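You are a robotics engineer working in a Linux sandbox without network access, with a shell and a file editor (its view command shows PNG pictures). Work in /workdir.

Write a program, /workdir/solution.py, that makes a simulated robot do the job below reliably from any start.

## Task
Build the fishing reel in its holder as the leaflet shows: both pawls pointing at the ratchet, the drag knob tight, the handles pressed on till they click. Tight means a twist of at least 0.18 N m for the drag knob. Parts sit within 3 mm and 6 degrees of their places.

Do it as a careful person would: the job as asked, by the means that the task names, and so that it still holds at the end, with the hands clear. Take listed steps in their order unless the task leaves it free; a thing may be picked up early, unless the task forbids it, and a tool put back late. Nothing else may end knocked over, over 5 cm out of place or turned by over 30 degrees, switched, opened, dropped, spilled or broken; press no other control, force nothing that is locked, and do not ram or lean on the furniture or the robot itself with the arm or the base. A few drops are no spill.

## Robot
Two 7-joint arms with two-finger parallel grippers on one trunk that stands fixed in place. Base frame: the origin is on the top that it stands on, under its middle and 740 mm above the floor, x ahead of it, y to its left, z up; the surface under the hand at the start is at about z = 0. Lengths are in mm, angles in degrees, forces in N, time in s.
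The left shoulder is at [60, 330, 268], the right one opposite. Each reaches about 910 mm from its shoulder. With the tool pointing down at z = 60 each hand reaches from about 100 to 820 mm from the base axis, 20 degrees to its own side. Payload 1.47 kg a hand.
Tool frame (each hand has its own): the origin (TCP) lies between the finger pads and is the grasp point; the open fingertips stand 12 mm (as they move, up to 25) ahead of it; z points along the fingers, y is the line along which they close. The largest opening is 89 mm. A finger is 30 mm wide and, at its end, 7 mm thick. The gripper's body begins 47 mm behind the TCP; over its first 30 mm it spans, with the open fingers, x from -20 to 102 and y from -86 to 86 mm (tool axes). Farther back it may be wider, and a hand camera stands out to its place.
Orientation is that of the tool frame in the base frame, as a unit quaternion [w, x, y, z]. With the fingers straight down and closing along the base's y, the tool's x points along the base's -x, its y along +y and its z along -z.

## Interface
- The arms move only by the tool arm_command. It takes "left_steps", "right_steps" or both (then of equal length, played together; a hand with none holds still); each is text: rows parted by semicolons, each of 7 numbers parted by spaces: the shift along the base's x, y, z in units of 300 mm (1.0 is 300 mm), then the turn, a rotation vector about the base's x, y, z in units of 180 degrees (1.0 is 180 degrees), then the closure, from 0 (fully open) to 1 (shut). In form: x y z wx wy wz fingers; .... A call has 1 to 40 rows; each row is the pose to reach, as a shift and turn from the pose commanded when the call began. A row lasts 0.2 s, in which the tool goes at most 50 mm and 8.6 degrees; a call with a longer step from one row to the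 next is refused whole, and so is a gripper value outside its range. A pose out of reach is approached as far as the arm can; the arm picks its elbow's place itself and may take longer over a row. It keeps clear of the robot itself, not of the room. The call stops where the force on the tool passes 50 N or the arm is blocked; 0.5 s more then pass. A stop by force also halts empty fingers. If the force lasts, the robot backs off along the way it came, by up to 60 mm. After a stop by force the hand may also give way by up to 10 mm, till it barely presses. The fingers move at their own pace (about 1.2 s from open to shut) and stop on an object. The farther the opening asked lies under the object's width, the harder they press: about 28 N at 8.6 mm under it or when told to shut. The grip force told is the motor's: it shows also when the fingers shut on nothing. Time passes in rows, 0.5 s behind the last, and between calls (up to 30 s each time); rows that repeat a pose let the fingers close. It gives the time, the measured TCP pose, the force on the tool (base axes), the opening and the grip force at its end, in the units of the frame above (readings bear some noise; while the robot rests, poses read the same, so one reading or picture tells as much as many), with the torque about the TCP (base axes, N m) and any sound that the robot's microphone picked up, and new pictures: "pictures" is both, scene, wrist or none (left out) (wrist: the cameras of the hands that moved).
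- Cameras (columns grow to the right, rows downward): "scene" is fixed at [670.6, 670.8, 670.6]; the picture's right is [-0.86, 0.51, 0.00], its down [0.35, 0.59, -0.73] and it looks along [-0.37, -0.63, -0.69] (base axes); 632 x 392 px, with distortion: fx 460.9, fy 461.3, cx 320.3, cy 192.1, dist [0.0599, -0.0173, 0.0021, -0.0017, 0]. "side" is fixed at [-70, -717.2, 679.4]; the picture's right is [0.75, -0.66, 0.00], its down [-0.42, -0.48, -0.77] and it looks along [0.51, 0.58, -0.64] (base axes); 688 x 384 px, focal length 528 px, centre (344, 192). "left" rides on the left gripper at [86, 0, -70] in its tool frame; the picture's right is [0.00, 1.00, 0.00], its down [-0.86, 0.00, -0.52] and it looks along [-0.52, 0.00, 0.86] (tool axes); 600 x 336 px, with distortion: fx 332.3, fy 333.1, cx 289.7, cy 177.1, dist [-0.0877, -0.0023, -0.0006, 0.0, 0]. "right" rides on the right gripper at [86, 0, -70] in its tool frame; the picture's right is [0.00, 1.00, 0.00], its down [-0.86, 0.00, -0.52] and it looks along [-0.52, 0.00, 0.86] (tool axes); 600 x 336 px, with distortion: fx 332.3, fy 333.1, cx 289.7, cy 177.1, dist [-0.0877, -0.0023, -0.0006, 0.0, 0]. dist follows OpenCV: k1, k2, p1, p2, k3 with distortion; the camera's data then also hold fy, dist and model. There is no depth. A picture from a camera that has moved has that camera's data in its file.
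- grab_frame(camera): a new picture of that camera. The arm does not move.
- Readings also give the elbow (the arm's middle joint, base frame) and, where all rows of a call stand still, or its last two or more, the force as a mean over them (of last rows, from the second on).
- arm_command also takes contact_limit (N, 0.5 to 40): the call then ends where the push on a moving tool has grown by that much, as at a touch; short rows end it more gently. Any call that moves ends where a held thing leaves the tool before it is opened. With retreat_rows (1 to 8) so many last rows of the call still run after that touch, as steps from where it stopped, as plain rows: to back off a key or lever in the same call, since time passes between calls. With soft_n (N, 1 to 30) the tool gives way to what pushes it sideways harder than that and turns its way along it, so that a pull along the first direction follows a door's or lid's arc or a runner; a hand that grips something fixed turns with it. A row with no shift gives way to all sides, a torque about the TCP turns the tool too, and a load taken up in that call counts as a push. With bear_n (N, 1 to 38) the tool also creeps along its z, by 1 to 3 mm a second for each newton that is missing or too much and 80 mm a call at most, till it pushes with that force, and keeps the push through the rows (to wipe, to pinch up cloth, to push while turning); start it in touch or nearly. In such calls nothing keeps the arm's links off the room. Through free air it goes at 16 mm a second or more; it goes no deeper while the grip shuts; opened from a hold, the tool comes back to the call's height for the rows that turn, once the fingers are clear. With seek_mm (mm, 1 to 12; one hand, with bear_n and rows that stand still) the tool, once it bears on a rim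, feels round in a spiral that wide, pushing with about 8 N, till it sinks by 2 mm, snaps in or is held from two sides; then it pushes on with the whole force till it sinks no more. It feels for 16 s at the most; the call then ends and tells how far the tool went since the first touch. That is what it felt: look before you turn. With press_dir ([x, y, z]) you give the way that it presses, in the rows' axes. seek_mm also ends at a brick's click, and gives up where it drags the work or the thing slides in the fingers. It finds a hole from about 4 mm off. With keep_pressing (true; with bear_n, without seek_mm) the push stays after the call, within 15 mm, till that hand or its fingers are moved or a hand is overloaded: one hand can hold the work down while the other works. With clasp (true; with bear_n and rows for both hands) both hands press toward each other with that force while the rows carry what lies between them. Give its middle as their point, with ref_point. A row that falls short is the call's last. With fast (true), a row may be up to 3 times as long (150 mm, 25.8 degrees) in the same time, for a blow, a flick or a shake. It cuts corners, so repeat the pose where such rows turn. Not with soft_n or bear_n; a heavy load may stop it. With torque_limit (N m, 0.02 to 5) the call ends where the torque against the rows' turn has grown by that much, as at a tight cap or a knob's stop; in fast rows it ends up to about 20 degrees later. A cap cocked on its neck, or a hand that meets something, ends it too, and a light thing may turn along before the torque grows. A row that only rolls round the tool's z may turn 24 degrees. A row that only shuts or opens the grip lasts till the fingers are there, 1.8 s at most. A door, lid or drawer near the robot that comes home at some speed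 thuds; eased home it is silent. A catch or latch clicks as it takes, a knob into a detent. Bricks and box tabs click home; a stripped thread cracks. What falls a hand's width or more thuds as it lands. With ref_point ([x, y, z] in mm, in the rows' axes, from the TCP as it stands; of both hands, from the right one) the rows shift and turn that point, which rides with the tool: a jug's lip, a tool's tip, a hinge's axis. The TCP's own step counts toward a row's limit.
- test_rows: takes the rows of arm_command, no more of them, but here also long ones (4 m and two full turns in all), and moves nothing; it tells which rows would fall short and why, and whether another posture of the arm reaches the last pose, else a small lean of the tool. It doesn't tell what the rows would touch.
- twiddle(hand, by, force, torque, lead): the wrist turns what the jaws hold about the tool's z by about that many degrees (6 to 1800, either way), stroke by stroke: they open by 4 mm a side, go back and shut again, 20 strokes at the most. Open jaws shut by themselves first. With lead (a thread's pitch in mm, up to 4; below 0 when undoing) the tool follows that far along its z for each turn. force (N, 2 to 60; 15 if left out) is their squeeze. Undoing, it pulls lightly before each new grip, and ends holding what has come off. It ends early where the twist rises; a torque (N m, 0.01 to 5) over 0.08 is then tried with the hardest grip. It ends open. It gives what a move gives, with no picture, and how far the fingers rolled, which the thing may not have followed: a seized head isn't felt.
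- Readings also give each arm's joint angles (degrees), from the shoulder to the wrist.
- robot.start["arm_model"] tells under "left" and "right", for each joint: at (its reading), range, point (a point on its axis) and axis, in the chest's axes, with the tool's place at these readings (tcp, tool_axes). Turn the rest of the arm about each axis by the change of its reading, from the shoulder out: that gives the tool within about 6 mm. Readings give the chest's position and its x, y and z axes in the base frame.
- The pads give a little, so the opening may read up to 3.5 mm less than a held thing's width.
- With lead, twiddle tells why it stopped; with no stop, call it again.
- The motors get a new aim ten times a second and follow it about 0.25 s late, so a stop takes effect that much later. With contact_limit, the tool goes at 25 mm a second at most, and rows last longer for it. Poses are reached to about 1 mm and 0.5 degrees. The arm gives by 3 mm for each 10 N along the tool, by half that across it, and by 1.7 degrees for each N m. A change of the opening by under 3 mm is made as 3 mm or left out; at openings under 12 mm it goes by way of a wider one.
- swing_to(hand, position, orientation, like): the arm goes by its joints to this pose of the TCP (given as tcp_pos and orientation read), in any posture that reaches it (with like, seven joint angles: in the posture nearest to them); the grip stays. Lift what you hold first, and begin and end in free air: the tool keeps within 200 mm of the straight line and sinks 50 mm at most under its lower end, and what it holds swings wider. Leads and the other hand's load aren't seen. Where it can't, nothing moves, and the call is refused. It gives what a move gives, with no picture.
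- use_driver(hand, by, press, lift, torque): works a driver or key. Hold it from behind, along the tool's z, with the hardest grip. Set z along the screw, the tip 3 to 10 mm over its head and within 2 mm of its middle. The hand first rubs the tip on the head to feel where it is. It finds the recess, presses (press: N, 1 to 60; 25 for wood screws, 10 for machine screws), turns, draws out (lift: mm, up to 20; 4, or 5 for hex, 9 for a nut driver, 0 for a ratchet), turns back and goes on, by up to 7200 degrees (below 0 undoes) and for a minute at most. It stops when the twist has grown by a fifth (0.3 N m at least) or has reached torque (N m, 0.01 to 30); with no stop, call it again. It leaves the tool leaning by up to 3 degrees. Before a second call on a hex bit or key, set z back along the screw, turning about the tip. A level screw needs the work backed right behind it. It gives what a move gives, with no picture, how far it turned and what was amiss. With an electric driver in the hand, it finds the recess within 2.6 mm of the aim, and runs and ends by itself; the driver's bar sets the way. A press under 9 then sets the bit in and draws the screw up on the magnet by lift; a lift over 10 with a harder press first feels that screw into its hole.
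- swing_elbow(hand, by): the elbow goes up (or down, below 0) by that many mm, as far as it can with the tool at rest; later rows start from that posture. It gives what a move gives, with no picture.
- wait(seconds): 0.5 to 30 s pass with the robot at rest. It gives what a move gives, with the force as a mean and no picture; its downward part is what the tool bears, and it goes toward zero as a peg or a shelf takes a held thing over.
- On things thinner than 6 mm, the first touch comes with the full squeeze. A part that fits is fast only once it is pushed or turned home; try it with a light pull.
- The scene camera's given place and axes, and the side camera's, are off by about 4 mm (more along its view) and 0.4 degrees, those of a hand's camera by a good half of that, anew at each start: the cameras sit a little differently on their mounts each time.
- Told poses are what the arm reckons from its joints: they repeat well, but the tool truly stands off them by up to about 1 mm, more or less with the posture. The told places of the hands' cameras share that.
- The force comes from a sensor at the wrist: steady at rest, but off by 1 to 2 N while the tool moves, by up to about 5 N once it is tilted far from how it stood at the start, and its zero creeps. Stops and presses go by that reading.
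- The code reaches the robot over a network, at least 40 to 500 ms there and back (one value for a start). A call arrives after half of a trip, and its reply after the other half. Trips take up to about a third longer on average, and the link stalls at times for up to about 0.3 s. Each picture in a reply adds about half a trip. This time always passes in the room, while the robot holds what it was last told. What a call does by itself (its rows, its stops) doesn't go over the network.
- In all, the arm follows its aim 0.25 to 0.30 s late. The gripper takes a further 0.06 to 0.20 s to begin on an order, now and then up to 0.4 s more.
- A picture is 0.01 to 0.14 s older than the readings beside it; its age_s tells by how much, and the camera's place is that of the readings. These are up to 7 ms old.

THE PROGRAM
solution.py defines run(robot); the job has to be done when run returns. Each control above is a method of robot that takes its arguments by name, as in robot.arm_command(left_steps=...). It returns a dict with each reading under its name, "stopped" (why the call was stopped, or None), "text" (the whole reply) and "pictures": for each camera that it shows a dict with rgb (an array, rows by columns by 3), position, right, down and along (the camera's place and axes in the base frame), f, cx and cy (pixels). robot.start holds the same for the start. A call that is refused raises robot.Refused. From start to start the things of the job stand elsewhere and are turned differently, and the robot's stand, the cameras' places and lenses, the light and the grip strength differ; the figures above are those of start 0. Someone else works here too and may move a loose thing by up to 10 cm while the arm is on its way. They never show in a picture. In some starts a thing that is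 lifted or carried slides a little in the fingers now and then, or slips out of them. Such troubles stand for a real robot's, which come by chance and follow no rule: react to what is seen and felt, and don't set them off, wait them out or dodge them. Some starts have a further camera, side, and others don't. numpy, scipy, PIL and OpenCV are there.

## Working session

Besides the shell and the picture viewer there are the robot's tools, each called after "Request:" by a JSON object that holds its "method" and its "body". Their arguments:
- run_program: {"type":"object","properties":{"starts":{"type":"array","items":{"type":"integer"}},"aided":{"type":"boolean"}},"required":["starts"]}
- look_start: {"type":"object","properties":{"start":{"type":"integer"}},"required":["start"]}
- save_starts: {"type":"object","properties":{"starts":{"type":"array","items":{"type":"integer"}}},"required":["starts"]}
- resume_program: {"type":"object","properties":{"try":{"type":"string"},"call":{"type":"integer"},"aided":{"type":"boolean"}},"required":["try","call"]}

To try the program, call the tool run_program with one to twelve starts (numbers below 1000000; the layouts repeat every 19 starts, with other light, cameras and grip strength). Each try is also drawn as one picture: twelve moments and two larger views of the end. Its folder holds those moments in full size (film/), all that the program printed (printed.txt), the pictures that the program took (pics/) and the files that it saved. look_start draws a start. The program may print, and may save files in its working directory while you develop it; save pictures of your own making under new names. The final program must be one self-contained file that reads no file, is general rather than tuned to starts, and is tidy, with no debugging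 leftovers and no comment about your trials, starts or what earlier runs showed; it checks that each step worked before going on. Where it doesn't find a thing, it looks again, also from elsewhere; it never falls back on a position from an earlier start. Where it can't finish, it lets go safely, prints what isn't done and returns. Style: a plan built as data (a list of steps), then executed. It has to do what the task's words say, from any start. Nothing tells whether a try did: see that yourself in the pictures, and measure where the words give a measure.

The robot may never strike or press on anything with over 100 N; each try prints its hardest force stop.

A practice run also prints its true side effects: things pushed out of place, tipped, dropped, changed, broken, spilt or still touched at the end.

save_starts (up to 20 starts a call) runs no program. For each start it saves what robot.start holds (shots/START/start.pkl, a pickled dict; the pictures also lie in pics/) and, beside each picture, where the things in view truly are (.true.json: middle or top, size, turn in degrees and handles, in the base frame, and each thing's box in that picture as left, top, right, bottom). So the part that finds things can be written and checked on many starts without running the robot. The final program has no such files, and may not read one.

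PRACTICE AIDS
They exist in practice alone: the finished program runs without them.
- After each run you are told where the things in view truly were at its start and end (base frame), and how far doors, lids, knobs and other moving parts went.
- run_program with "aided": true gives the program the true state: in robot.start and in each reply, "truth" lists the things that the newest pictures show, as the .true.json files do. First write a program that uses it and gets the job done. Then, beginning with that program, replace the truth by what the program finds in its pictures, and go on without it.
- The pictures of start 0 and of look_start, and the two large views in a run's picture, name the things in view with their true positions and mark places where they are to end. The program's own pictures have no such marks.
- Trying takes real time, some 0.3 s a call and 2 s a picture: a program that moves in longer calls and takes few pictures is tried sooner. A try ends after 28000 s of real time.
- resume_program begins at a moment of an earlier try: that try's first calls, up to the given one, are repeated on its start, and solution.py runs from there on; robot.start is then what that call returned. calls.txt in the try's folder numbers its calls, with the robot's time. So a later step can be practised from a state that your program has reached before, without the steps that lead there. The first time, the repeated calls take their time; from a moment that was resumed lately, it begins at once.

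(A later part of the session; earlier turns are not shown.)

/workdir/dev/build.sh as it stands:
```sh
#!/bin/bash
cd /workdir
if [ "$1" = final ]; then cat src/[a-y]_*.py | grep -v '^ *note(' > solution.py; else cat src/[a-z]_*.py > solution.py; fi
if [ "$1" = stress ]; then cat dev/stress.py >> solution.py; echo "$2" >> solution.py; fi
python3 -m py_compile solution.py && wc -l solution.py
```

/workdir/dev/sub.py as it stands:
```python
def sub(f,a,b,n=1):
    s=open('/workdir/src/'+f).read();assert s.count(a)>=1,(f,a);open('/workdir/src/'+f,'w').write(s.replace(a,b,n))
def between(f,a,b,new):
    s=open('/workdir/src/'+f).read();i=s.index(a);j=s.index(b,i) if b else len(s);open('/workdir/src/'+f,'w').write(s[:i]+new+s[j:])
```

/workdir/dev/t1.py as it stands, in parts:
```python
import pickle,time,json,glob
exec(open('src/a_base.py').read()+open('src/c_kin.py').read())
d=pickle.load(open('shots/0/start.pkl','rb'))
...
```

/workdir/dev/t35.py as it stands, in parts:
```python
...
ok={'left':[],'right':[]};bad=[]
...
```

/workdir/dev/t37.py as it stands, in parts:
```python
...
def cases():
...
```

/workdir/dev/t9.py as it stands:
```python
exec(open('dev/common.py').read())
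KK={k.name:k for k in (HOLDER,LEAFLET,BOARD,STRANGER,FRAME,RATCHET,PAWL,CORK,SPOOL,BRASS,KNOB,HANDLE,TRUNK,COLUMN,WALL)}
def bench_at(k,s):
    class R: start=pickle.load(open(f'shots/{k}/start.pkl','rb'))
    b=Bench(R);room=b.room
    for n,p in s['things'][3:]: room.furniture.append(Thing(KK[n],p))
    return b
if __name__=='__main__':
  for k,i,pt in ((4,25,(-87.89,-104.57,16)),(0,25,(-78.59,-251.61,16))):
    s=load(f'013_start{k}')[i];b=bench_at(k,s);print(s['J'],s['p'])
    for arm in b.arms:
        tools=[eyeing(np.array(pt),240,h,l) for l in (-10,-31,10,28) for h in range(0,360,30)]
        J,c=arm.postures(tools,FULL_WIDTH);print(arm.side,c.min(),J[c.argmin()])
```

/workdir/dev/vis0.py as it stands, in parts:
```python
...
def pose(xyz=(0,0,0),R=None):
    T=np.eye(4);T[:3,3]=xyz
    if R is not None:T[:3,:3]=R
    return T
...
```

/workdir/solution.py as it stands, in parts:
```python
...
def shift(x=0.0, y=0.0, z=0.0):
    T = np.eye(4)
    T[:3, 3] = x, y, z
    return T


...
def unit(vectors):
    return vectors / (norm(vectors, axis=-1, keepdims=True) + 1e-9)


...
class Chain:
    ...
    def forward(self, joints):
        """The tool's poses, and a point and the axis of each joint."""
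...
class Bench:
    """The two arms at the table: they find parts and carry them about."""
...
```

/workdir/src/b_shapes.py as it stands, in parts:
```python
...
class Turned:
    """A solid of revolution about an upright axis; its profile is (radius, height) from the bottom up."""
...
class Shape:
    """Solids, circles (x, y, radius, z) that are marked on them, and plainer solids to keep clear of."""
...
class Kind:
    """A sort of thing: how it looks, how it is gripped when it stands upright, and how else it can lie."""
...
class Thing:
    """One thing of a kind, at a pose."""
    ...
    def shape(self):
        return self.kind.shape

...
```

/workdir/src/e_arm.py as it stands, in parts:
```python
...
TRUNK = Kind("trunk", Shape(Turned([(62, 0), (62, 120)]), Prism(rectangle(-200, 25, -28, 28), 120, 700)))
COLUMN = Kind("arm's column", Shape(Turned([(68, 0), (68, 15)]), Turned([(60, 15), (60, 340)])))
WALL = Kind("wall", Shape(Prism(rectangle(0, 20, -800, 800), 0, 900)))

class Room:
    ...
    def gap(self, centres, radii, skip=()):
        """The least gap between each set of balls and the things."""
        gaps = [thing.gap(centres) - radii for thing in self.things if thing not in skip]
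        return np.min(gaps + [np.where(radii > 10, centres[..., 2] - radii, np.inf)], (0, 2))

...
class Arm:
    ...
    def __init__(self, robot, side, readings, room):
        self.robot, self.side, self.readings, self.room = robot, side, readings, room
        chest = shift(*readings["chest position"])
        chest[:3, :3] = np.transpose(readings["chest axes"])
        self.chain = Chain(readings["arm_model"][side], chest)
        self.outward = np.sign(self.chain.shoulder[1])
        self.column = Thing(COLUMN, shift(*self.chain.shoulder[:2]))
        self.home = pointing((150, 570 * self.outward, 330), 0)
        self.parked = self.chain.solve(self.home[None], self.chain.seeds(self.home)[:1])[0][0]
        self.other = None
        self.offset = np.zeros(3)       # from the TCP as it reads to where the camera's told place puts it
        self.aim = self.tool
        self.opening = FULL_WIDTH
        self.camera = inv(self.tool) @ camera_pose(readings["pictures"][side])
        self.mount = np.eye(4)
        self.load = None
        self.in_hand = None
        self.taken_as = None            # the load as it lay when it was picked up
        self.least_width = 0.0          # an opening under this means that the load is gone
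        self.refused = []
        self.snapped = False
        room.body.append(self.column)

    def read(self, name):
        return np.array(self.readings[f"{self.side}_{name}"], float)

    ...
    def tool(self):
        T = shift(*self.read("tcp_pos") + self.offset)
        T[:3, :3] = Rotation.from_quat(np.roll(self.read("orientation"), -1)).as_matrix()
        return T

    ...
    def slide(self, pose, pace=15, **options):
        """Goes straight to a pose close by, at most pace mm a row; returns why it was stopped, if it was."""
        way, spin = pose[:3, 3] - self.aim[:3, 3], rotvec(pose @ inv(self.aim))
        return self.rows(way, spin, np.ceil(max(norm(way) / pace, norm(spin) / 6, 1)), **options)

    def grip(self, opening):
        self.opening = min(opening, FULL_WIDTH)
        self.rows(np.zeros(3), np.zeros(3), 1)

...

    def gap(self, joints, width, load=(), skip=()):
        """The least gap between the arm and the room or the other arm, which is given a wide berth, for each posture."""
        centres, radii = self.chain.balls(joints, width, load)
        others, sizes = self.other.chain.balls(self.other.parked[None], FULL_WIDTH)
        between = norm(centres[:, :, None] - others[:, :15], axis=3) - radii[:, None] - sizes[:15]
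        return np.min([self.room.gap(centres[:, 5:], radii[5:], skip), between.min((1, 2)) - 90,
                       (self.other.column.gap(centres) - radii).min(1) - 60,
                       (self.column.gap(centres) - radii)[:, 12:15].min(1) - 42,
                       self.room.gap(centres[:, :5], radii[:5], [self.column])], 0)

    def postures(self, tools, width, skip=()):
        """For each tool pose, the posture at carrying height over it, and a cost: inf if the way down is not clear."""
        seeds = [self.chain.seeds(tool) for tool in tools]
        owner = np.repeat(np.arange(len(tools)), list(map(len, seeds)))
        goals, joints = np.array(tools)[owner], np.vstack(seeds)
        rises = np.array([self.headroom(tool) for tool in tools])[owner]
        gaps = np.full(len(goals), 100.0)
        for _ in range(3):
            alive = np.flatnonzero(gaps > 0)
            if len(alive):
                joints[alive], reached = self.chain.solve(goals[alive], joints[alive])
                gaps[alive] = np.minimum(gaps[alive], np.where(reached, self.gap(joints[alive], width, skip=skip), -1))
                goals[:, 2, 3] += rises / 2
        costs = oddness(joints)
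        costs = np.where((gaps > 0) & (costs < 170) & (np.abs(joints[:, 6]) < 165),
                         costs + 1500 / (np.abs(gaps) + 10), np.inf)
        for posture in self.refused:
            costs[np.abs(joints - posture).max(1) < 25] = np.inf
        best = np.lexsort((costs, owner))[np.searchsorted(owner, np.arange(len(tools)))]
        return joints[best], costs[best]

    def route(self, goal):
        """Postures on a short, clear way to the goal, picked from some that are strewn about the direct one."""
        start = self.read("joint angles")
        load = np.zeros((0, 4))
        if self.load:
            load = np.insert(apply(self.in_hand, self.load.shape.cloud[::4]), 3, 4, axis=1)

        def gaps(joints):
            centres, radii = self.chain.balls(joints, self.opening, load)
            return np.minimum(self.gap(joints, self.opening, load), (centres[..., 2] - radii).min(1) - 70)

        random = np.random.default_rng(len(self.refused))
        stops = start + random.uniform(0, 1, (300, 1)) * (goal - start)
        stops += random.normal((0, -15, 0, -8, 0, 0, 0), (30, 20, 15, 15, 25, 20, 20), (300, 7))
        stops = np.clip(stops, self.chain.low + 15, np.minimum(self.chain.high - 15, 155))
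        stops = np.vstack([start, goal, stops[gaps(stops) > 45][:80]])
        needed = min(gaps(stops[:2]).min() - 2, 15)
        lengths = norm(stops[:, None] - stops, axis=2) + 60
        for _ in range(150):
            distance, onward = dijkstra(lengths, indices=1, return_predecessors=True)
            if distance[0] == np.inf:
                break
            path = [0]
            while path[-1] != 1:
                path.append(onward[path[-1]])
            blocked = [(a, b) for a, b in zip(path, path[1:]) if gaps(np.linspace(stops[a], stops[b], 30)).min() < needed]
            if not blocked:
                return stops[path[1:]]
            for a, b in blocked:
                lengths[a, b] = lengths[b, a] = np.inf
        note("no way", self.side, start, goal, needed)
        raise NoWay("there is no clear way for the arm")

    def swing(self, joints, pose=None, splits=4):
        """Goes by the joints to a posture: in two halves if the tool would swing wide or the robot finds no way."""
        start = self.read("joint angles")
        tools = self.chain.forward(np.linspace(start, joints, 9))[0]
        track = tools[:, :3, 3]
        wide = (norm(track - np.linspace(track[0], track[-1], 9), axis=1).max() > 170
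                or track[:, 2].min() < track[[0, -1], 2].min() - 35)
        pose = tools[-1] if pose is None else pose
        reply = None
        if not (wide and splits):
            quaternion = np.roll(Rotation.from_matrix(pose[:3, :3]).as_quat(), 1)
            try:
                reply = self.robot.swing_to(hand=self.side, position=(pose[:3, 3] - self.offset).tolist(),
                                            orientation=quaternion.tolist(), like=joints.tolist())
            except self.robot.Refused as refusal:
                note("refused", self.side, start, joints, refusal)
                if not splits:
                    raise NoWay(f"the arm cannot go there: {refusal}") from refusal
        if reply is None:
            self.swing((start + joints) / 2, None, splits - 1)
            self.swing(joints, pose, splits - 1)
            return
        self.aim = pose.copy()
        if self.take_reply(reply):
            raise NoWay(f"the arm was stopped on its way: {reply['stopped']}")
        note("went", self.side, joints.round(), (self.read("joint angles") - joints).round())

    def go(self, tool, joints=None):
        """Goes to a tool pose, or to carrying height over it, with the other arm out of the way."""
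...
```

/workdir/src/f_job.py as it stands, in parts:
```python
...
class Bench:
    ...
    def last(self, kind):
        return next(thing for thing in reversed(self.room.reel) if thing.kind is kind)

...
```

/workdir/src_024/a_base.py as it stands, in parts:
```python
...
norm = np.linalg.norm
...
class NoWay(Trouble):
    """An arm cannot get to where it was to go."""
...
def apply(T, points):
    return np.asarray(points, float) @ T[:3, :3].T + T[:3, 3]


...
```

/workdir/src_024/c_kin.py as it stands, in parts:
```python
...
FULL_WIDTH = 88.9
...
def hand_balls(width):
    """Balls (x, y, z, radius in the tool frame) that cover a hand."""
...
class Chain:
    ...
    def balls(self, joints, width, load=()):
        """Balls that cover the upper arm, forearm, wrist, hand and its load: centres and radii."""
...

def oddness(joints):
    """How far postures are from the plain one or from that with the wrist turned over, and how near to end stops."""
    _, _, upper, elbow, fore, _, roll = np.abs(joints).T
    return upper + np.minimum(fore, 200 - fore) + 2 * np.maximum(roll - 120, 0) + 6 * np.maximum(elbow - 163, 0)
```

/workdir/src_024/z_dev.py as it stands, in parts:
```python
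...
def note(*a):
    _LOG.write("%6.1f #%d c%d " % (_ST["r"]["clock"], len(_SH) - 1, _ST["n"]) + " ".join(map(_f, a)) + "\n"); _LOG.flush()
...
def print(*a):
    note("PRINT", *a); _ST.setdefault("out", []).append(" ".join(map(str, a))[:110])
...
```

```bash
cd /workdir && cat > /tmp/e.py <<'E'
exec(open('/workdir/dev/sub.py').read())
between('e_arm.py','    def route(self','    def swing(self','''    def route(self, goal):
        """Postures on a short, clear way to the goal: some of those passed before, or of many strewn about."""
        start = self.read("joint angles")
        load = np.zeros((0, 4))
        if self.load:
            load = np.insert(apply(self.in_hand, self.load.shape.cloud[::4]), 3, 4, axis=1)

        def gaps(joints):
            centres, radii = self.chain.balls(joints, self.opening, load)
            return np.minimum(self.gap(joints, self.opening, load), (centres[..., 2] - radii).min(1) - 70)

        at_ends = gaps(np.array([start, goal])).min()
        for needed, spread, count in ((15, 1, 80), (8, 1.5, 150), (3, 2, 250)):
            stops = start + np.clip(self.random.uniform(-0.2, 1.2, (6 * count, 1)), 0, 1) * (goal - start)
            stops += self.random.normal(size=stops.shape) * spread * (30, 20, 15, 15, 25, 20, 20) - (0, 15, 0, 8, 0, 0, 0)
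            stops = np.clip(stops, self.chain.low + 15, np.minimum(self.chain.high - 15, 155))
            stops = np.vstack([start, goal, *self.passed[-8:], stops[gaps(stops) > 20 + 1.5 * needed][:count]])
            path = shortest_path(stops, lambda a, b: gaps(np.linspace(a, b, 30)).min() > min(needed, at_ends - 30 / needed))
            if path:
                return stops[path]
        note("no way", self.side, start, goal, at_ends)
        raise NoWay("there is no clear way for the arm")

''')
sub('e_arm.py','''        self.refused = []
''','''        self.refused = []               # postures that it could not get to
        self.passed = []
        self.random = np.random.default_rng(0)
''')
sub('e_arm.py','''        self.aim = pose.copy()
''','''        self.aim = pose.copy()
        self.passed.append(start)
''')
sub('c_kin.py','def oddness','''def shortest_path(stops, clear):
    """The numbers of the stops on a short path from the first to the second, with clear stretches only; or None."""
    lengths, tested = norm(stops[:, None] - stops, axis=2) + 60, set()
    while len(tested) < 4 * len(stops):
        distance, onward = dijkstra(lengths, indices=1, return_predecessors=True)
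        if distance[0] == np.inf:
            break
        path = [0]
        while path[-1] != 1:
            path.append(onward[path[-1]])
        new = set(zip(path, path[1:])) - tested
        if not new:
            return path[1:]
        tested |= new
        for a, b in new:
            if not clear(stops[a], stops[b]):
                lengths[a, b] = lengths[b, a] = np.inf
    return None


def oddness''')
E
python3 /tmp/e.py && dev/build.sh && cat > dev/t38.py <<'E'
exec(open('dev/t37.py').read().rsplit("if __name__",1)[0])
for name,a,s,g in cases():
    out=[]
    for k in range(3):
        t0=time.time()
        try: r=len(a.route(g))
        except NoWay: r='NOWAY'
        out.append((r,round(time.time()-t0)))
    print(name,a.side[0],out)
E
python3 dev/t38.py
```

```text
1907 solution.py
022_start28 r [(3, 5), (3, 1), (3, 5)]
022_start37 r [(2, 1), (2, 1), (2, 1)]
024_start56 r [(2, 1), (2, 3), (2, 1)]
024_start56 r [(2, 3), (2, 3), (2, 3)]
024_start56 r [(3, 2), (2, 1), (2, 1)]
025_start66 r [(3, 3), (2, 6), (3, 8)]
025_start75 r [(2, 1), (2, 1), (2, 1)]
```

```bash
cd /workdir && sed -i 's|min(needed, at_ends - 30 / needed)|min(needed, at_ends - 2)|' src/e_arm.py && dev/build.sh && python3 dev/t38.py && cat >> solution.py <<'E'

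def run(robot):
    _ST.update(r=robot.start, n=0)
    b = Bench(robot); a = b.arms[0]
    for arm in b.arms: arm.slide(shift(z=max(350 - arm.aim[2, 3], 0)) @ arm.aim, 40)
    a.grip(22)
    J = np.array([57, -47, 1, 169, 0, 86, -1.]); T = a.chain.forward(J[None])[0][0]
    a.go(T, J)
    def gap():
        c, r = a.chain.balls(a.read("joint angles")[None], 22); return (a.column.gap(c) - r)[0, 19:].min().round(1)
    builtins.print(a.tool[:3, 3], gap())
    u = unit(np.r_[a.chain.shoulder[:2] - a.tool[:2, 3], 0])
    for dz in (0, -45, -45):
        r = a.slide(shift(z=dz) @ a.aim); builtins.print("down", r, a.tool[:3, 3], gap())
        P = a.aim.copy()
        for d in (4, 8, 12):
            w = u * d / 300
            t = robot.test_rows(left_steps=f"{w[0]:.5f} {w[1]:.5f} 0 0 0 0 0.75")["text"]
            builtins.print(d, t[:170])
    w = u * 8
    builtins.print(a.slide(shift(*w) @ a.aim, 2, contact_limit=3), a.tool[:3, 3], gap())
E
```

```text
1907 solution.py
022_start28 r [(3, 5), (3, 1), (3, 5)]
022_start37 r [(2, 1), (2, 1), (2, 1)]
024_start56 r [(2, 1), (2, 3), (2, 1)]
024_start56 r [(2, 3), (2, 3), (2, 3)]
024_start56 r [(3, 2), (2, 1), (2, 1)]
025_start66 r [(3, 3), (2, 6), (3, 8)]
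025_start75 r [(2, 1), (2, 1), (2, 1)]
```

Request:
{"method": "run_program", "body": {"starts": [66]}}

```text
start 66: the program ran to its end; ended at 17 s after 18 calls; force stops 0; side effects: none; picture: runs/026_start66/film.png
truly, at the start (base frame, mm): reel frame middle [441.0, 348.0, 37.0], turned 144.0 degrees; brass ratchet middle [45.0, 229.0, 7.0], turned 145.0 degrees; steel pawl middle [151.0, 216.0, 6.0], turned -29.0 degrees; steel pawl middle [231.0, 219.0, 6.0], turned 111.0 degrees; cork washer middle [308.0, 183.0, 23.0], turned -58.0 degrees; reel spool middle [249.0, -280.0, 19.0], turned -100.0 degrees; brass washer middle [345.0, 124.0, 22.0], turned -58.0 degrees; drag knob middle [367.0, -251.0, 8.0], turned 36.0 degrees; reel handle middle [72.0, -214.0, 8.0], turned -27.0 degrees; reel handle middle [362.0, -341.0, 8.0], turned 74.0 degrees; fishing reel leaflet middle [541.0, -39.0, 133.0], turned -87.0 degrees; peg board middle [326.0, 154.0, 12.0], turned -58.0 degrees; fishing bobber middle [615.0, 450.0, 15.0], turned -90.0 degrees; fishing bobber middle [565.0, 510.0, 15.0], turned -90.0 degrees
truly, at the end (base frame, mm): reel frame middle [441.0, 348.0, 37.0], turned 144.0 degrees; brass ratchet middle [45.0, 229.0, 7.0], turned 145.0 degrees; steel pawl middle [151.0, 216.0, 6.0], turned -29.0 degrees; steel pawl middle [231.0, 219.0, 6.0], turned 111.0 degrees; cork washer middle [308.0, 183.0, 23.0], turned -58.0 degrees; reel spool middle [249.0, -280.0, 19.0], turned -100.0 degrees; brass washer middle [345.0, 124.0, 22.0], turned -58.0 degrees; drag knob middle [367.0, -251.0, 8.0], turned 36.0 degrees; reel handle middle [72.0, -214.0, 8.0], turned -27.0 degrees; reel handle middle [362.0, -341.0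, 8.0], turned 74.0 degrees; peg board middle [326.0, 154.0, 12.0], turned -58.0 degrees
[116.7 242.1 139. ] 21.5
down None [116.9 242.  139.2] 21.6
4 every row is in reach
8 every row is in reach
12 every row is in reach
down None [117.6 242.4  94. ] 21.3
4 every row is in reach
8 left hand would fall short: row 1 (row 1: the arm would meet the robot's body; short by 5.0 mm and 0.0 degrees; no clear posture reaches the last pose from here)
12 left hand would fall short: row 1 (row 1: the arm would meet the robot's body; short by 9.0 mm and 0.0 degrees; no clear posture reaches the last pose from here)
down None [117.6 242.4  49.2] 21.4
4 every row is in reach
8 left hand would fall short: row 1 (row 1: the arm would meet the robot's body; short by 5.0 mm and 0.0 degrees; no clear posture reaches the last pose from here)
12 left hand would fall short: row 1 (row 1: the arm would meet the robot's body; short by 9.0 mm and 0.0 degrees; no clear posture reaches the last pose from here)
None [115.5 244.9  48.9] 18.7
```

```bash
cd /workdir && cat > dev/t39.py <<'E'
exec(open('dev/t35.py').read().split("print('cols")[0])
def g(side,J):
    a=A[side];c,r=a.chain.balls(J,FULL_WIDTH);g=(a.column.gap(c)-r)[:,15:];return g.min(1),g.argmin(1)
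H=hand_balls(FULL_WIDTH)
G=np.vstack([np.c_[(*g(s,np.array(ok[s])),np.array(ok[s]))] for s in ok])
for r in G[np.argsort(G[:,0])[:22]]: print('ok',r[0].round(),H[int(r[1])].round(),r[2:].astype(int))
for fn,side,J,why in bad[::5]:
    a,i=g(side,J[None]);print('BAD',fn,a.round(),H[i[0]].round())
E
python3 dev/t39.py
```

```text
ok -0.0 [  0. -72. -58.  16.] [ -66   18   26  155 -150  -60   14]
ok -0.0 [  0. -72. -58.  16.] [ -65   18   26  155 -150  -60   14]
ok 1.0 [  0. -72. -58.  16.] [ -66   18   27  155 -150  -59   14]
ok 5.0 [-12. -48.   8.   4.] [119 -47   5 171 -15  86 -28]
ok 9.0 [12. 48.  8.  4.] [144  17 -14 144 165 -68 -12]
ok 9.0 [  0. -72. -58.  16.] [ -65   16   27  154 -149  -60   15]
ok 9.0 [12. 48.  8.  4.] [  73   19  -29  143 -168  -72   -9]
ok 10.0 [12. 48.  8.  4.] [  71   20  -31  143 -168  -71   -8]
ok 10.0 [  0. -72. -58.  16.] [ -67   18   28  154 -149  -58   15]
ok 10.0 [  0. -72. -58.  16.] [  19  -28   20  158 -168  -48   85]
ok 11.0 [12. 48.  8.  4.] [  90  -38  -43  157   -8   94 -115]
ok 12.0 [12. 48.  8.  4.] [  96  -38  -51  158  -11   94 -133]
ok 12.0 [ 94.   0. -83.  24.] [  3 -25 -21 156 168 -48  49]
ok 14.0 [ 94.   0. -83.  24.] [  29    2  -13  146 -171  -63    9]
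ok 17.0 [  0.  72. -58.  16.] [ 60 -28 -30 156 163 -50 109]
ok 17.0 [ 94.   0. -83.  24.] [ 22  20  41 142 166 -68  16]
ok 17.0 [ 94.   0. -83.  24.] [ 44 -19 -14 156 166 -56 -19]
ok 17.0 [ 94.   0. -83.  24.] [ 45 -19 -14 156 166 -56 -19]
ok 17.0 [ 94.   0. -83.  24.] [ 44 -19 -13 156 166 -56 -19]
ok 17.0 [-12.  48.   8.   4.] [ -8 -53  -2 171   7  85  19]
ok 18.0 [-12. -48.   8.   4.] [ 62 -53   3 171  -8  84 -24]
ok 19.0 [ 94.   0. -83.  24.] [  97   24  -47  142 -164  -72  -19]
BAD 020_start18 [-6.] [  0. -72. -58.  16.]
BAD 020_start18 [-2.] [  0. -72. -58.  16.]
BAD 020_start8/ [451.] [ 94.   0. -83.  24.]
BAD 025_start64 [33.] [ 94.   0. -83.  24.]
BAD 025_start67 [24.] [-45.   0. -90.  18.]
BAD 025_start67 [9.] [12. 48.  8.  4.]
BAD 025_start67 [7.] [-12. -48.   8.   4.]
```

```bash
cd /workdir && cat > /tmp/e.py <<'E'
exec(open('/workdir/dev/sub.py').read())
sub('e_arm.py','''COLUMN = Kind("arm's column", Shape(Turned([(68, 0), (68, 15)]), Turned([(60, 15), (60, 340)])))
''','''COLUMN = Kind("arm's column", Shape(Turned([(60, 0), (60, 340)])))
FOOT = Kind("column's foot", Shape(Turned([(68, 0), (68, 15)]), bulk=[Turned([(77, 0), (77, 100)])]))
''')
sub('e_arm.py','room.body.append(self.column)','room.body += [self.column, Thing(FOOT, self.column.pose)]')
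between('e_arm.py','    def gap(self, joints','    def postures','''    def gap(self, joints, width, load=(), skip=()):
        """The least gap round the arm for each posture, less the berth that it gives the other arm and the columns."""
        centres, radii = self.chain.balls(joints, width, load)
        others, sizes = self.other.chain.balls(self.other.parked[None], FULL_WIDTH)
        between = norm(centres[:, :, None] - others[:, :15], axis=3) - radii[:, None] - sizes[:15]
        own = self.column.gap(self.chain.balls(joints, FULL_WIDTH)[0]) - sizes
        return np.min([self.room.gap(centres[:, 5:], radii[5:], skip), between.min((1, 2)) - 90,
                       (self.other.column.gap(centres) - radii).min(1) - 60,
                       own[:, 12:15].min(1) - 42, own[:, 15:].min(1) - 6,
                       self.room.gap(centres[:, :5], radii[:5], [self.column])], 0)

''')
E
python3 /tmp/e.py && dev/build.sh && cat dev/t5.py; cat dev/t9.py | head -8
```

```text
1909 solution.py
exec(open('dev/common.py').read())
def note(*a): pass
import os;DBG=os.environ.get('DBG')
K={'reel frame':FRAME,'brass ratchet':RATCHET,'steel pawl':PAWL,'cork washer':CORK,'reel spool':SPOOL,'brass washer':BRASS,'drag knob':KNOB,'reel handle':HANDLE,'peg board':BOARD,'fishing reel leaflet':LEAFLET}
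for k in map(int,sys.argv[1:]):
    S=load(f'011_start{k}' if k!=1 else '011_start1/../011_start1');T={}
    for s in S:
        for t in s['truth']: T[(t['name'],tuple(t['centre']))]=t
    class R: start=pickle.load(open(f'shots/{k}/start.pkl','rb'))
    b=Bench(R);room=b.room;V=[mkview(s) for s in S[:8]]
    for v in V: v.leave_out(room.body)
    c=room.chart=Chart(V)
    room.reel=[c.search(HOLDER,[flat(350,0)],250)[0]];room.furniture=[c.search(LEAFLET,[flat(620,0,0,y) for y in range(-24,25,2)],120)[0],Thing(WALL,shift(c.far_edge))]
    for t in T.values():
        kd=K.get(t['name'])
        if kd in(None,LEAFLET): continue
        P=flat(*t['centre'][:2],t['foot_top_z'][0] if not t['tilt'] else 0,t['yaw'])
        if kd is FRAME: P=P@shift(0,14)
        if kd is PAWL: P=P@shift(-4)
        if t['tilt']: P=P@list(HANDLE.rests(True))[1][0]
        room.loose.append(Thing(kd,P))
    out=[];t0=time.time()
    for st in PLAN:
        if not isinstance(st,Put): continue
        p=[t for t in room.loose if t.kind is st.kind][0];base=b.last(st.on)
        goals=[base.pose@st.seat@turn(z=y) for y in range(0,360,15 if st.turns_free else st.kind.period)]
        w=b.way_for(p,goals);tag=''
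        if not w:
            try: w=b.way_aside(p,goals);tag='ASIDE'
            except Trouble: out.append(f'{st.kind.name} NONE {p.middle}');room.reel.append(Thing(st.kind,goals[0]));continue
        a=w.arm;rs=[]
        for j0,j1 in((a.parked,w.start),(w.start,w.end)):
            b.readings[a.side+'_joint angles']=j0;a.opening=p.kind.width+8
            try: rs.append(str(len(a.route(j1))))
            except Trouble:
                rs.append('X')
                if DBG:
                    print(k,st.kind.name,p.middle,np.round(j0),np.round(j1),a.gap(np.array([j0,j1]),a.opening))
                    for n in a.stops_by(j0):
                        for f in a.stops_by(j1):
                            stops=n+f+[j1];path=np.vstack([np.linspace(x,y,30) for x,y in zip([j0]+stops,stops)]);g=a.gap(path,a.opening);i=g.argmin()
                            cc,r=a.chain.balls(path[i][None],a.opening);w_=min(((t.gap(cc[:,5:])-r[5:]).min(),t.kind.name,int((t.gap(cc[:,5:])-r[5:]).argmin())+5) for t in room.things)
                            print('   ',len(n),len(f),i,g.min().round(),w_[0].round(),w_[1:],path[i].round())
        out.append(f'{st.kind.name[:3]}:{w.arm.side[0]}{"F"*int(abs(w.start[4])>110)}{oddness(w.start):.0f}/{"F"*int(abs(w.end[4])>110)}{oddness(w.end):.0f}r{"".join(rs)}{tag+("%.0f"%(180-tilt_of(p.pose@w.grasp)) if tag else "")}');room.loose.remove(p);room.reel.append(Thing(st.kind,goals[0]))
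    print(k,round(c.far_edge),' '.join(out),round(time.time()-t0))
exec(open('dev/common.py').read())
KK={k.name:k for k in (HOLDER,LEAFLET,BOARD,STRANGER,FRAME,RATCHET,PAWL,CORK,SPOOL,BRASS,KNOB,HANDLE,TRUNK,COLUMN,WALL)}
def bench_at(k,s):
    class R: start=pickle.load(open(f'shots/{k}/start.pkl','rb'))
    b=Bench(R);room=b.room
    for n,p in s['things'][3:]: room.furniture.append(Thing(KK[n],p))
    return b
if __name__=='__main__':
```

```bash
cd /workdir && (python3 dev/t5.py 0 2 3 4 5 6 7 8 9 > /tmp/a.txt 2>&1 & python3 dev/t5.py 10 11 12 13 14 15 16 17 18 1 > /tmp/b.txt 2>&1; wait); cat /tmp/a.txt /tmp/b.txt | cut -c1-260
```

```text
0 780 fra:l19/0r11 rat:l0/0r11 paw:l0/45r11 paw:l0/0r11 cor:l0/0r11 spo:rF75/0r11 bra:l0/0r11 dra:r0/0r11 han:rF36/0r12 han:r86/1r11 4
2 778 fra:l33/0r11 rat:l0/0r11 paw:r0/0r11 paw:l0/0r11 cor:l0/0r11 spo:r0/0r11 bra:l0/0r11 dra:r0/0r11 han:r113/0r11 han:r86/4r11 3
Traceback (most recent call last):
  File "/workdir/dev/t5.py", line 6, in <module>
    S=load(f'011_start{k}' if k!=1 else '011_start1/../011_start1');T={}
  File "<string>", line 20, in load
IndexError: list index out of range
10 778 fra:l0/0r11 rat:l0/0r11 paw:lF49/19r11ASIDE15 paw:l0/0r11 cor:l0/0r11 spo:r0/0r12 bra:l0/0r11 dra:r0/0r11 han:rF118/1r22 han:r98/0r11 6
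11 772 fra:l0/0r11 rat:l9/0r11 paw:l0/0r11 paw:r7/8r22 cor:l0/0r11 spo:r0/0r11 bra:l0/0r11 dra:r0/0r11 han:r120/0r11 han:r0/0r11ASIDE0 7
Traceback (most recent call last):
  File "/workdir/dev/t5.py", line 6, in <module>
    S=load(f'011_start{k}' if k!=1 else '011_start1/../011_start1');T={}
  File "<string>", line 20, in load
IndexError: list index out of range
```

```bash
cd /workdir && ls shots | tr '\n' ' '; ls shots/3 shots/3/pics | head -20; python3 - <<'E'
import json,glob
f=sorted(glob.glob('/workdir/shots/3/**/*.true.json',recursive=True));d=json.load(open(f[0]));print(str(d)[:700])
E
ls runs | grep -E "^0(19|2)" | tr '\n' ' '
```

```text
0 1 10 11 12 13 14 15 16 17 18 2 3 4 5 6 7 8 9 shots/3:
pics
start.pkl

shots/3/pics:
000_left.json
000_left.png
000_left.true.json
000_right.json
000_right.png
000_right.true.json
000_scene.json
000_scene.png
000_scene.true.json
000_side.json
000_side.png
000_side.true.json
{'time_s': 0.0, 'things': [{'name': 'reel frame', 'centre': [210.0, 96.0, 37.0], 'size': [110.0, 138.0, 73.0], 'yaw': -30.0, 'tilt': 0, 'foot_top_z': [0.0, 73.0], 'box': [91, -19, 133, -11]}, {'name': 'brass ratchet', 'centre': [372.0, 184.0, 7.0], 'size': [32.0, 32.0, 13.0], 'yaw': -113.0, 'tilt': 0, 'foot_top_z': [0.0, 13.0], 'box': [181, 62, 209, 91]}, {'name': 'steel pawl', 'centre': [365.0, 256.0, 6.0], 'size': [22.0, 14.0, 12.0], 'yaw': -132.0, 'tilt': 0, 'foot_top_z': [0.0, 12.0], 'box': [247, 63, 265, 80]}, {'name': 'steel pawl', 'centre': [324.0, 266.0, 6.0], 'size': [22.0, 14.0, 12.0], 'yaw': -167.0, 'tilt': 0, 'foot_top_z': [0.0, 12.0], 'box': [257, 23, 271, 44]}, {'name': 'cork w
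019_start8 020_start0 020_start10 020_start12 020_start15 020_start16 020_start18 020_start3 020_start4 020_start6 020_start7 020_start8 020_start9 021_start16 022_start20 022_start21 022_start23 022_start24 022_start25 022_start28 022_start29 022_start30 022_start32 022_start33 022_start36 022_start37 023_start40 023_start42 023_start43 023_start45 023_start48 023_start49 023_start52 023_start55 024_start56 024_start57 024_start58 024_start59 024_start60 024_start61 024_start62 024_start63 025_start64 025_start65 025_start66 025_start67 025_start68 025_start69 025_start70 025_start71 025_start72 025_start73 025_start74 025_start75 026_start66 
```

```bash
cd /workdir && python3 - <<'E'
s=open('dev/t5.py').read()
i=s.index("    S=load(f'011");j=s.index("    class R:")
s=s[:i]+'''    run=[r for r in sorted(glob.glob('runs/02[0-5]_*')) if int(r.split('start')[1])%19==k and '021' not in r][-1].split('/')[1];S=load(run);T={}
    for fn in glob.glob(f'shots/{k}/pics/*.true.json'):
        for t in json.load(open(fn))['things']: T[(t['name'],tuple(t['centre']))]=t
'''+s[j:]
s=s.replace("S[:8]","S[:10]").replace("p=[t for t in room.loose if t.kind is st.kind][0];","p=([t for t in room.loose if t.kind is st.kind] or [None])[0]\n        if not p: out.append('?');room.reel.append(Thing(st.kind,b.last(st.on).pose@st.seat));continue\n        ")
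open('dev/t5.py','w').write(s)
E
(python3 dev/t5.py 3 4 5 6 7 8 9 1 > /tmp/a.txt 2>&1 & python3 dev/t5.py 12 13 14 15 16 17 18 > /tmp/b.txt 2>&1; wait); cat /tmp/a.txt /tmp/b.txt | cut -c1-260
```

```text
3 775 fra:l1/0r11 rat:l0/0r11 paw:l0/0r11 paw:l0/35r11 cor:l0/0r11 spo:r0/0r11 bra:l0/0r11 dra:r0/0r11 han:rF124/6r11ASIDE0 han:r106/2r11 8
4 775 fra:l0/0r11 rat:r0/0r11 paw:lF70/0r11 paw:l0/0r11 cor:l0/0r11 spo:rF68/0r11 bra:l0/0r11 dra:r0/0r11 han:r104/1r11 han:r105/1r11 4
5 780 fra:r0/0r11 rat:l14/0r11 paw:l0/29r11 paw:l0/0r11 cor:l0/0r11 spo:r0/0r11 bra:l0/0r11 dra:r0/0r11 han:r110/2r11 han:r0/0r11ASIDE0 8
6 780 fra:l43/0r11 rat:lF136/0r11 paw:l36/0r11 paw:l0/0r11 cor:l0/0r11 spo:rF100/0r11 bra:l0/0r11 dra:r0/0r11 han:r152/3r11 han:r106/1r11 4
7 775 fra:l26/0r11 rat:l0/0r11 paw:l2/0r11 paw:l0/0r11 cor:l0/0r11 spo:r0/0r11 bra:l0/0r11 dra:r0/0r11 han:rF127/0r11ASIDE0 han:r151/0r11 8
8 732 fra:l0/0r11 rat:r0/0r21 paw:lF121/0r11 paw:l28/0r11 cor:l0/0r11 spo:rF52/0r11 bra:l0/0r11 dra:r0/0r11 han:r0/0r11 han:r0/0r11ASIDE0 7
9 680 fra:l0/0r12 rat:l10/3r11ASIDE35 paw:lF50/20r11ASIDE15 paw:r43/0r11 cor:l0/0r11 spo:rF80/0r11 bra:l0/0r11 dra:r0/0r11 han:rF56/F67r33ASIDE50 han:r114/1r11 21
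1 735 fra:l0/0r11 rat:l42/0r11 paw:l0/0r11 paw:l3/0r11 cor:l0/0r11 spo:r3/0r11 bra:l0/0r11 dra:l0/0r11 han:rF71/3r22 han:r111/1r11 4
12 772 fra:l0/0r11 rat:l0/0r11 paw:r0/0r11 paw:r0/0r11 cor:l0/0r11 spo:rF48/0r11 bra:l0/0r11 dra:r0/0r11 han:lF130/0r12 han:r0/0r11ASIDE0 8
13 740 fra:l0/0r11 rat:lF80/0r22 paw:r0/0r11 paw:l0/53r11 cor:l0/0r11 spo:rF80/0r11 bra:l0/0r11 dra:r0/0r11 han:r89/0r11ASIDE0 han:r0/0r11ASIDE0 10
14 728 fra:l24/0r11 rat:l16/0r11 paw:lF83/0r11 paw:l43/2r11ASIDE25 cor:l0/0r11 spo:r0/0r11 bra:l0/0r11 dra:r0/0r11 han:rF82/1r22 han:r111/1r11 6
15 778 fra:l34/0r11 rat:r19/0r11 paw:r0/0r11 paw:l0/0r11 cor:l0/0r11 spo:r7/0r11 bra:r0/0r11 dra:r0/0r11 han:rF32/0r22 han:rF116/0r11 4
16 780 fra:l0/0r11 rat:lF68/0r11 paw:l0/45r11 paw:l18/36r11 cor:l0/0r12 spo:l0/0r11 bra:l0/0r12 dra:r0/0r11 han:rF95/12r11ASIDE15 han:rF79/1r22 8
17 778 fra:r0/0r11 rat:l0/0r11 paw:l22/0r11 paw:r0/0r21 cor:l0/0r11 spo:r0/0r11 bra:l0/0r11 dra:r0/0r11 han:r104/1r11 han:r84/0r11 4
18 775 fra:r0/0r11 rat:l9/0r11 paw:l4/0r11 paw:l0/16r11 cor:l0/0r11 spo:rF82/0r12 bra:l0/0r11 dra:r0/0r11 han:l2/5r12 han:rF119/0r12 4
```

```bash
cd /workdir && n=$(grep -n -m1 "knob does not go on" runs/025_start66/log.txt | cut -d: -f1); sed -n "$((n-24)),$((n+14))p" runs/025_start66/log.txt | grep -v went | sed -E 's/ +/ /g' | cut -c1-150; echo; n=$(grep -n -m1 "does not sit" runs/025_start70/log.txt | cut -d: -f1); sed -n "$((n-22)),$((n+2))p" runs/025_start70/log.txt | grep -v went| sed -E 's/ +/ /g' | cut -c1-190
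```

```text
 987.4 #107 c538 gripped 32.0 31 0.27 [-0.7 0.4 -0.2] [366.44 -251.54 30.11 y125.4 t179.8]
 990.8 #108 c541 load drag knob[366.08 -251.29 110.36 y-9.7 t0.1] 0.79 0.80 [-0.1 -0.5 0.1 -0. 0. ] [-0.3 -0.5 0.3 -0. 0. ]
 993.8 #109 c544 load drag knob[273.78 -50.05 110.14 y29.2 t0.3] 0.87 0.88 [-0. -0. 0. 0. 0.3] [-0.3 -0. 0.3 -0.1 0.3]
 996.5 #110 c547 reel holder[274.91 -50.96 -0.60 y-0.3 t0.0] 0.72
 996.5 #110 c547 frame [0.44 0.55 16.00 y-90.1 t0.0] 0.72
 996.5 #110 c547 load drag knob[274.68 -49.75 94.93 y29.8 t0.2] 0.83 0.84 [-0. -0. 0. 0. -0.1] [-0.3 -0. 0.3 -0.1 -0.1]
1001.4 #110 c549 lowered drag knob 0 [0 0] 3.47 4 [-1.3 0.5 -0.7] [0.17 0.14]
1003.3 #111 c552 reel holder[274.90 -50.93 -0.54 y-0.3 t0.0] 0.72
1003.3 #111 c552 frame [0.54 0.51 16.00 y-90.1 t0.0] 0.73
1003.3 #111 c552 load drag knob[275.48 -50.22 90.83 y29.5 t0.2] 0.85 0.85 [ 0. -0. 0. -0. -0.2] [-0.1 0. 0.1 -0.2 -0.2]
1007.6 #111 c554 lowered drag knob 1 [0 0] 3.42 4 [-0.6 0.2 -0.6] [-0.34 -0.34]
1011.0 #111 c557 lowered drag knob 2 [1. 0.] 3.62 4 [-0.5 0.1 -0.1] [-0.35 1.36]
1014.2 #111 c560 lowered drag knob 3 [-1. 0.] 4.32 4 [-1. 0. 0.1] [ 0.24 -1.04]
1017.6 #111 c563 lowered drag knob 4 [0. 1.] 4.02 4 [-0.9 0. -0.3] [0.57 0.65]
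1021.2 #111 c566 lowered drag knob 5 [-0. -1.] 3.32 4 [-0.8 0.2 -0.8] [-0.44 -0.24]
1024.6 #111 c569 lowered drag knob 6 [2. 0.] 3.22 4 [-0.9 0.1 -0.6] [-1.05 0.91]
1027.9 #111 c572 lowered drag knob 7 [1.41 1.41] 4.02 4 [-0.5 0.1 -0.3] [-0.52 1.38]
1031.5 #111 c575 lowered drag knob 8 [0. 2.] 4.32 4 [-0.8 0.4 -0.3] [1.74 1.97]
1034.9 #111 c578 lowered drag knob 9 [-1.41 1.41] 4.22 4 [-0.6 0.2 0. ] [1.78 0.1 ]
1038.3 #111 c581 lowered drag knob 10 [-2. 0.] 4.32 4 [-1.1 0.1 -0.4] [ 1.69 -0.72]
1041.8 #111 c584 lowered drag knob 11 [-1.41 -1.41] 4.12 4 [-0.5 0.2 -0.1] [ 0.15 -2.85]
1045.1 #111 c587 lowered drag knob 12 [-0. -2.] 4.12 4 [-0.4 0.4 -0.1] [-1.57 -1.52]
1048.4 #111 c590 lowered drag knob 13 [ 1.41 -1.41] 3.72 4 [-0.3 1. -0.3] [-1.8 0.29]
1048.4 #111 c590 PRINT put the drag knob on the frame: the drag knob does not go on
1048.4 #111 c590 STEP put the drag knob on the frame 1
1052.7 #112 c594 load drag knob[359.96 -200.65 109.90 y-54.7 t0.3] 0.93 0.93 [-0.2 -0. 0. -0. -0. ] [-0.2 -0. 0.1 0.1 -0. ]
1060.0 #112 c596 set down drag knob[360.32 -200.34 -0.16 y-54.7 t0.2] -1.12
1068.0 #113 c602 recognise [ 360. -200. 0.] [[drag knob[360.35 -200.58 0.00 y35.6 t0.0] 0.71] [cork washer[356.28 -200.96 0.00 y0.0 t0.0] 0.15] [ratch
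1073.6 #114 c606 pick look drag knob[360.07 -200.54 0.00 y35.5 t0.0] 0.89
1078.2 #115 c609 pick look drag knob[360.20 -200.37 0.00 y35.4 t0.0] 0.89
1083.7 #115 c612 gripped 32.0 31 0.70 [-0.9 0.4 -0.2] [360.31 -200.61 29.34 y80.3 t179.7]
1087.1 #116 c615 load drag knob[359.79 -200.34 109.63 y35.4 t0.1] 0.92 0.94 [ 0.2 -0.5 0.1 0. -0.1] [-0.2 -0.5 0.5 -0.1 -0.1]
1090.1 #117 c618 load drag knob[275.60 -50.28 110.12 y59.5 t0.5] 0.84 0.85 [-0.1 -0. 0.1 -0. 0.1] [-0.4 -0. 0.4 -0. 0.1]
1092.9 #118 c621 reel holder[274.52 -51.19 -0.17 y-0.2 t0.0] 0.69

 323.2 #42 c196 gripped 13.6 14 0.44 [-0.4 0. 0.7] [355.70 -82.48 55.35 y40.2 t164.8]
 326.3 #43 c199 load pawl[356.85 -81.03 109.77 y-109.8 t0.2] 0.80 0.80 [ 0.4 -0.2 0. -0. 0.1] [ 0.3 -0.2 0.2 0.4 0.2]
 329.2 #44 c202 load pawl[339.85 39.82 109.40 y-110.3 t0.5] 0.87 0.89 [-0.1 -0. 0. 0. 0. ] [-0.4 0. 0.4 -0. 0.2]
 336.3 #44 c204 set down pawl[340.57 40.28 -0.37 y-110.3 t0.4] -2.33
 349.1 #45 c212 pick look pawl[365.42 291.02 0.00 y145.9 t0.0] 0.76
 353.9 #46 c215 pick look pawl[365.39 290.75 0.00 y146.1 t0.0] 0.80
 359.0 #46 c218 gripped 14.0 14 0.50 [-0.3 -0.4 0.3] [365.65 290.53 28.62 y-34.0 t179.9]
 362.3 #47 c221 load pawl[365.06 290.61 110.30 y145.9 t0.1] 0.92 0.95 [ 0.1 -0. 0. 0. 0.1] [-0.4 -0. 0.5 -0.3 0.2]
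 366.3 #48 c224 load pawl[326.14 -132.29 110.47 y90.2 t0.2] 0.70 0.71 [-0.1 -0.1 -0. -0. 0.1] [-0. -0.1 0.1 0.6 -2.1]
 372.1 #49 c227 reel holder[326.12 -101.30 -0.57 y-0.6 t0.0] 0.74
 372.1 #49 c227 frame [0.94 -0.45 16.00 y-90.1 t0.0] 0.67
 372.1 #49 c227 load pawl[326.91 -133.18 39.86 y89.9 t0.2] 0.75 0.73 [-0. -0. 0. 0. 0.3] [ 0. -0. 0.1 0.6 0.6]
 376.9 #49 c230 lowered pawl 0 [0 0] 0.53 14 [-0.2 -0.5 0.5] [ 0.02 -0.16]
 385.9 #50 c236 reel holder[326.42 -101.44 -0.13 y-0.7 t0.0] 0.71
 385.9 #50 c236 frame [0.91 -0.38 16.00 y-90.1 t0.0] 0.72
 385.9 #50 c236 check pawl[327.06 -133.79 19.77 y96.5 t0.0] 0.78 [ 0.44 -0.16 -0.1 ] 7.24 [0.78 0.59 0.56 0.61 0.65 0.62 0.6 0.57 0.57 0.57 0.59 0.6 ]
 385.9 #50 c236 PRINT put the pawl on the frame: the pawl does not sit as it should
 385.9 #50 c236 STEP put the pawl on the frame 2
```

```bash
cd /workdir && for f in runs/02[0-5]_*/log.txt; do grep "lowered drag knob" $f | awk -v f=$(echo $f | cut -c15-17) '{s=$0; sub(/.*knob [0-9]+ \[[^]]*\] /,"",s); split(s,a," "); if(NR<5) o=o" "a[1]} END{if(o) printf "%s:%s |", f, o}'; done; echo; grep -h "check drag knob" runs/025_*/log.txt | sed -E 's/ +/ /g' | cut -c20-110; grep -h " knob 0" runs/025_*/log.txt | grep -v lowered | cut -c18-70
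```

```text
0/l: -0.86 |12/: 3.64 3.35 -0.65 |15/: -0.38 |16/: -0.51 |18/: -0.10 |3/l: 3.90 -0.24 |7/l: -0.35 |8/l: -0.48 |20/: -0.41 |21/: -0.41 |23/: -0.65 |25/: 0.14 |28/: -0.66 |29/: -0.36 |30/: 0.13 |32/: 3.01 4.02 -0.38 |36/: -0.34 |37/: -1.25 |57/: 3.20 -0.66 |63/: -0.65 |64/: -0.28 |65/: -0.86 |66/: 3.47 3.42 3.62 4.32 |68/: 2.93 3.28 3.49 -1.01 |69/: -0.23 |70/: 2.40 -1.07 |71/: 0.05 |72/: -0.62 |73/: 3.29 -0.91 |74/: -0.49 |75/: -0.38 |
ck drag knob[374.34 -50.73 83.99 y46.2 t0.0] 0.76 [-0.07 0.02 -0.4 ] 0.79 [0.75 0.76 0.73]
ck drag knob[326.38 -100.69 84.15 y15.7 t0.0] 0.72 [-0.17 -0.17 -0.73] 0.44 [0.7 0.72 0.69]
eck drag knob[274.89 -51.14 84.26 y59.8 t0.0] 0.76 [-0. -0.21 -0.37] 0.27 [0.76 0.76 0.76]
ck drag knob[375.55 -150.34 83.71 y44.8 t0.0] 0.73 [-0.08 0.19 -0.97] -0.39 [0.73 0.7 0.69]
ck drag knob[373.89 -49.31 84.44 y60.1 t0.0] 0.77 [-0.49 -0.37 -0.74] 0.02 [0.77 0.77 0.75]
ck drag knob[326.35 -99.99 83.74 y15.6 t0.0] 0.70 [-0.09 0.14 -0.87] -0.11 [0.7 0.69 0.66]
ck drag knob[324.63 0.06 84.99 y120.3 t0.0] 0.74 [ 0.12 0.26 -0.33] 44.70 [0.74 0.73 0.74]
eck drag knob[375.17 -151.62 84.11 y43.9 t0.0] 0.75 [-0.07 -0.18 -0.83] -0.19 [0.75 0.75 0.
ck drag knob[375.62 -50.51 83.59 y59.8 t0.0] 0.70 [-0.03 -0.03 -0.81] 0.35 [0.7 0.69 0.69]
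ck drag knob[373.68 -48.69 84.61 y45.8 t0.0] 0.78 [ 0.05 0.02 -0.32] 0.30 [0.78 0.78 0.32]
ck drag knob[374.37 50.05 83.99 y75.0 t0.0] 0.78 [ 0.2 0.02 -0.49] 44.37 [0.78 0.76 0.78]
TEP tighten the drag knob 0
nob 0.82 [ 0.04  0.   61.57]
TEP tighten the drag knob 0
nob 0.73 [ 0.21 -0.16 60.58]
STEP tighten the drag knob 0
knob 0.84 [ 0.18 -0.01 60.91]
TEP tighten the drag knob 0
nob 0.74 [-0.11 -0.15 60.34]
TEP tighten the drag knob 0
nob 0.79 [ 0.58 -0.07 60.41]
TEP tighten the drag knob 0
nob 0.74 [-0.12 -0.14 60.37]
TEP tighten the drag knob 0
nob 0.81 [-0.14 -0.15 61.31]
STEP tighten the drag knob 0
knob 0.79 [ 0.3  -0.08 60.68]
TEP tighten the drag knob 0
nob 0.78 [-0.02 -0.08 60.53]
TEP tighten the drag knob 0
nob 0.83 [-0.04  0.05 61.52]
TEP tighten the drag knob 0
nob 0.78 [-0.01  0.05 61.17]
```

```bash
cd /workdir && for s in 64 65 68 69 71 73; do grep " turn " runs/025_start$s/log.txt | tail -7 | awk '{printf "%s:%s%s ", $5,$6,($7=="True"?"*":"")}'; echo; done; grep -h -i -E "knob|twist" runs/025_start64/printed.txt | head; ls runs/025_start64; tail -3 runs/025_start64/calls.txt | cut -c1-200; grep -n "torque_limit" runs/025_start64/calls.txt | tail -2 | cut -c1-300
```

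```text
131.61:0.09 134.61:0.12 137.61:0.14 140.61:0.19 143.61:0.22 146.61:0.22 149.61:0.28 
133.84:0.07 136.84:0.11 139.84:0.14 142.84:0.17 145.84:0.19 148.84:0.23 151.84:0.28 
126.98:0.09 129.98:0.09 132.98:0.12 135.98:0.13 138.98:0.16 141.98:0.21 144.98:0.25 
129.94:0.08 132.94:0.12 135.94:0.13 138.94:0.16 141.94:0.19 144.94:0.22 147.94:0.27 
129.00:0.10 132.00:0.10 135.00:0.14 138.00:0.15 141.00:0.15 144.00:0.22 147.00:0.25 
133.24:0.09 136.24:0.12 139.24:0.17 142.24:0.20 145.24:0.20 148.24:0.23 151.24:0.31 
calls.txt
film
film.png
log.txt
pics
printed.txt
shots.pkl
solution.py
585 941.7 s arm_command
586 944.5 s swing_to
587 947.1 s swing_to
```

```bash
cd /workdir && grep -l -i "crack" runs/*/log.txt runs/*/printed.txt 2>/dev/null | head; grep -h " turn " runs/*/log.txt | awk '{print $6}' | sort -n | tail -4 | tr '\n' ' '; echo; grep " turn " runs/025_start64/log.txt | awk '{printf "%s:%s%s ", $5,$6,($7=="True"?"*":"")}'; echo; grep -l -i -E "torque|twist" runs/0[01]*/printed.txt | head; ls runs | head -30 | tr '\n' ' '
```

```text
225.00 225.00 225.00 225.00 
225.00:0.01 225.00:0.01 225.00:0.02 225.00:0.01 225.00:0.00 225.00:0.03 225.00:0.00 225.00:0.02 225.00:0.02 122.61:0.05* 125.61:0.09 128.61:0.08 131.61:0.09 134.61:0.12 137.61:0.14 140.61:0.19 143.61:0.22 146.61:0.22 149.61:0.28 
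runs/005_start0/printed.txt
runs/008_start0/printed.txt
runs/009_start0/printed.txt
runs/017_start0/printed.txt
002_start9 003_start0 004_start0 005_start0 006_start4 007_start3 008_start0 009_start0 010_start0 011_start0 011_start1 011_start10 011_start11 011_start14 011_start15 011_start18 011_start2 011_start4 011_start5 011_start8 011_start9 012_start0 012_start19 012_start38 013_start0 013_start1 013_start4 014_start0 014_start1 014_start4 
```

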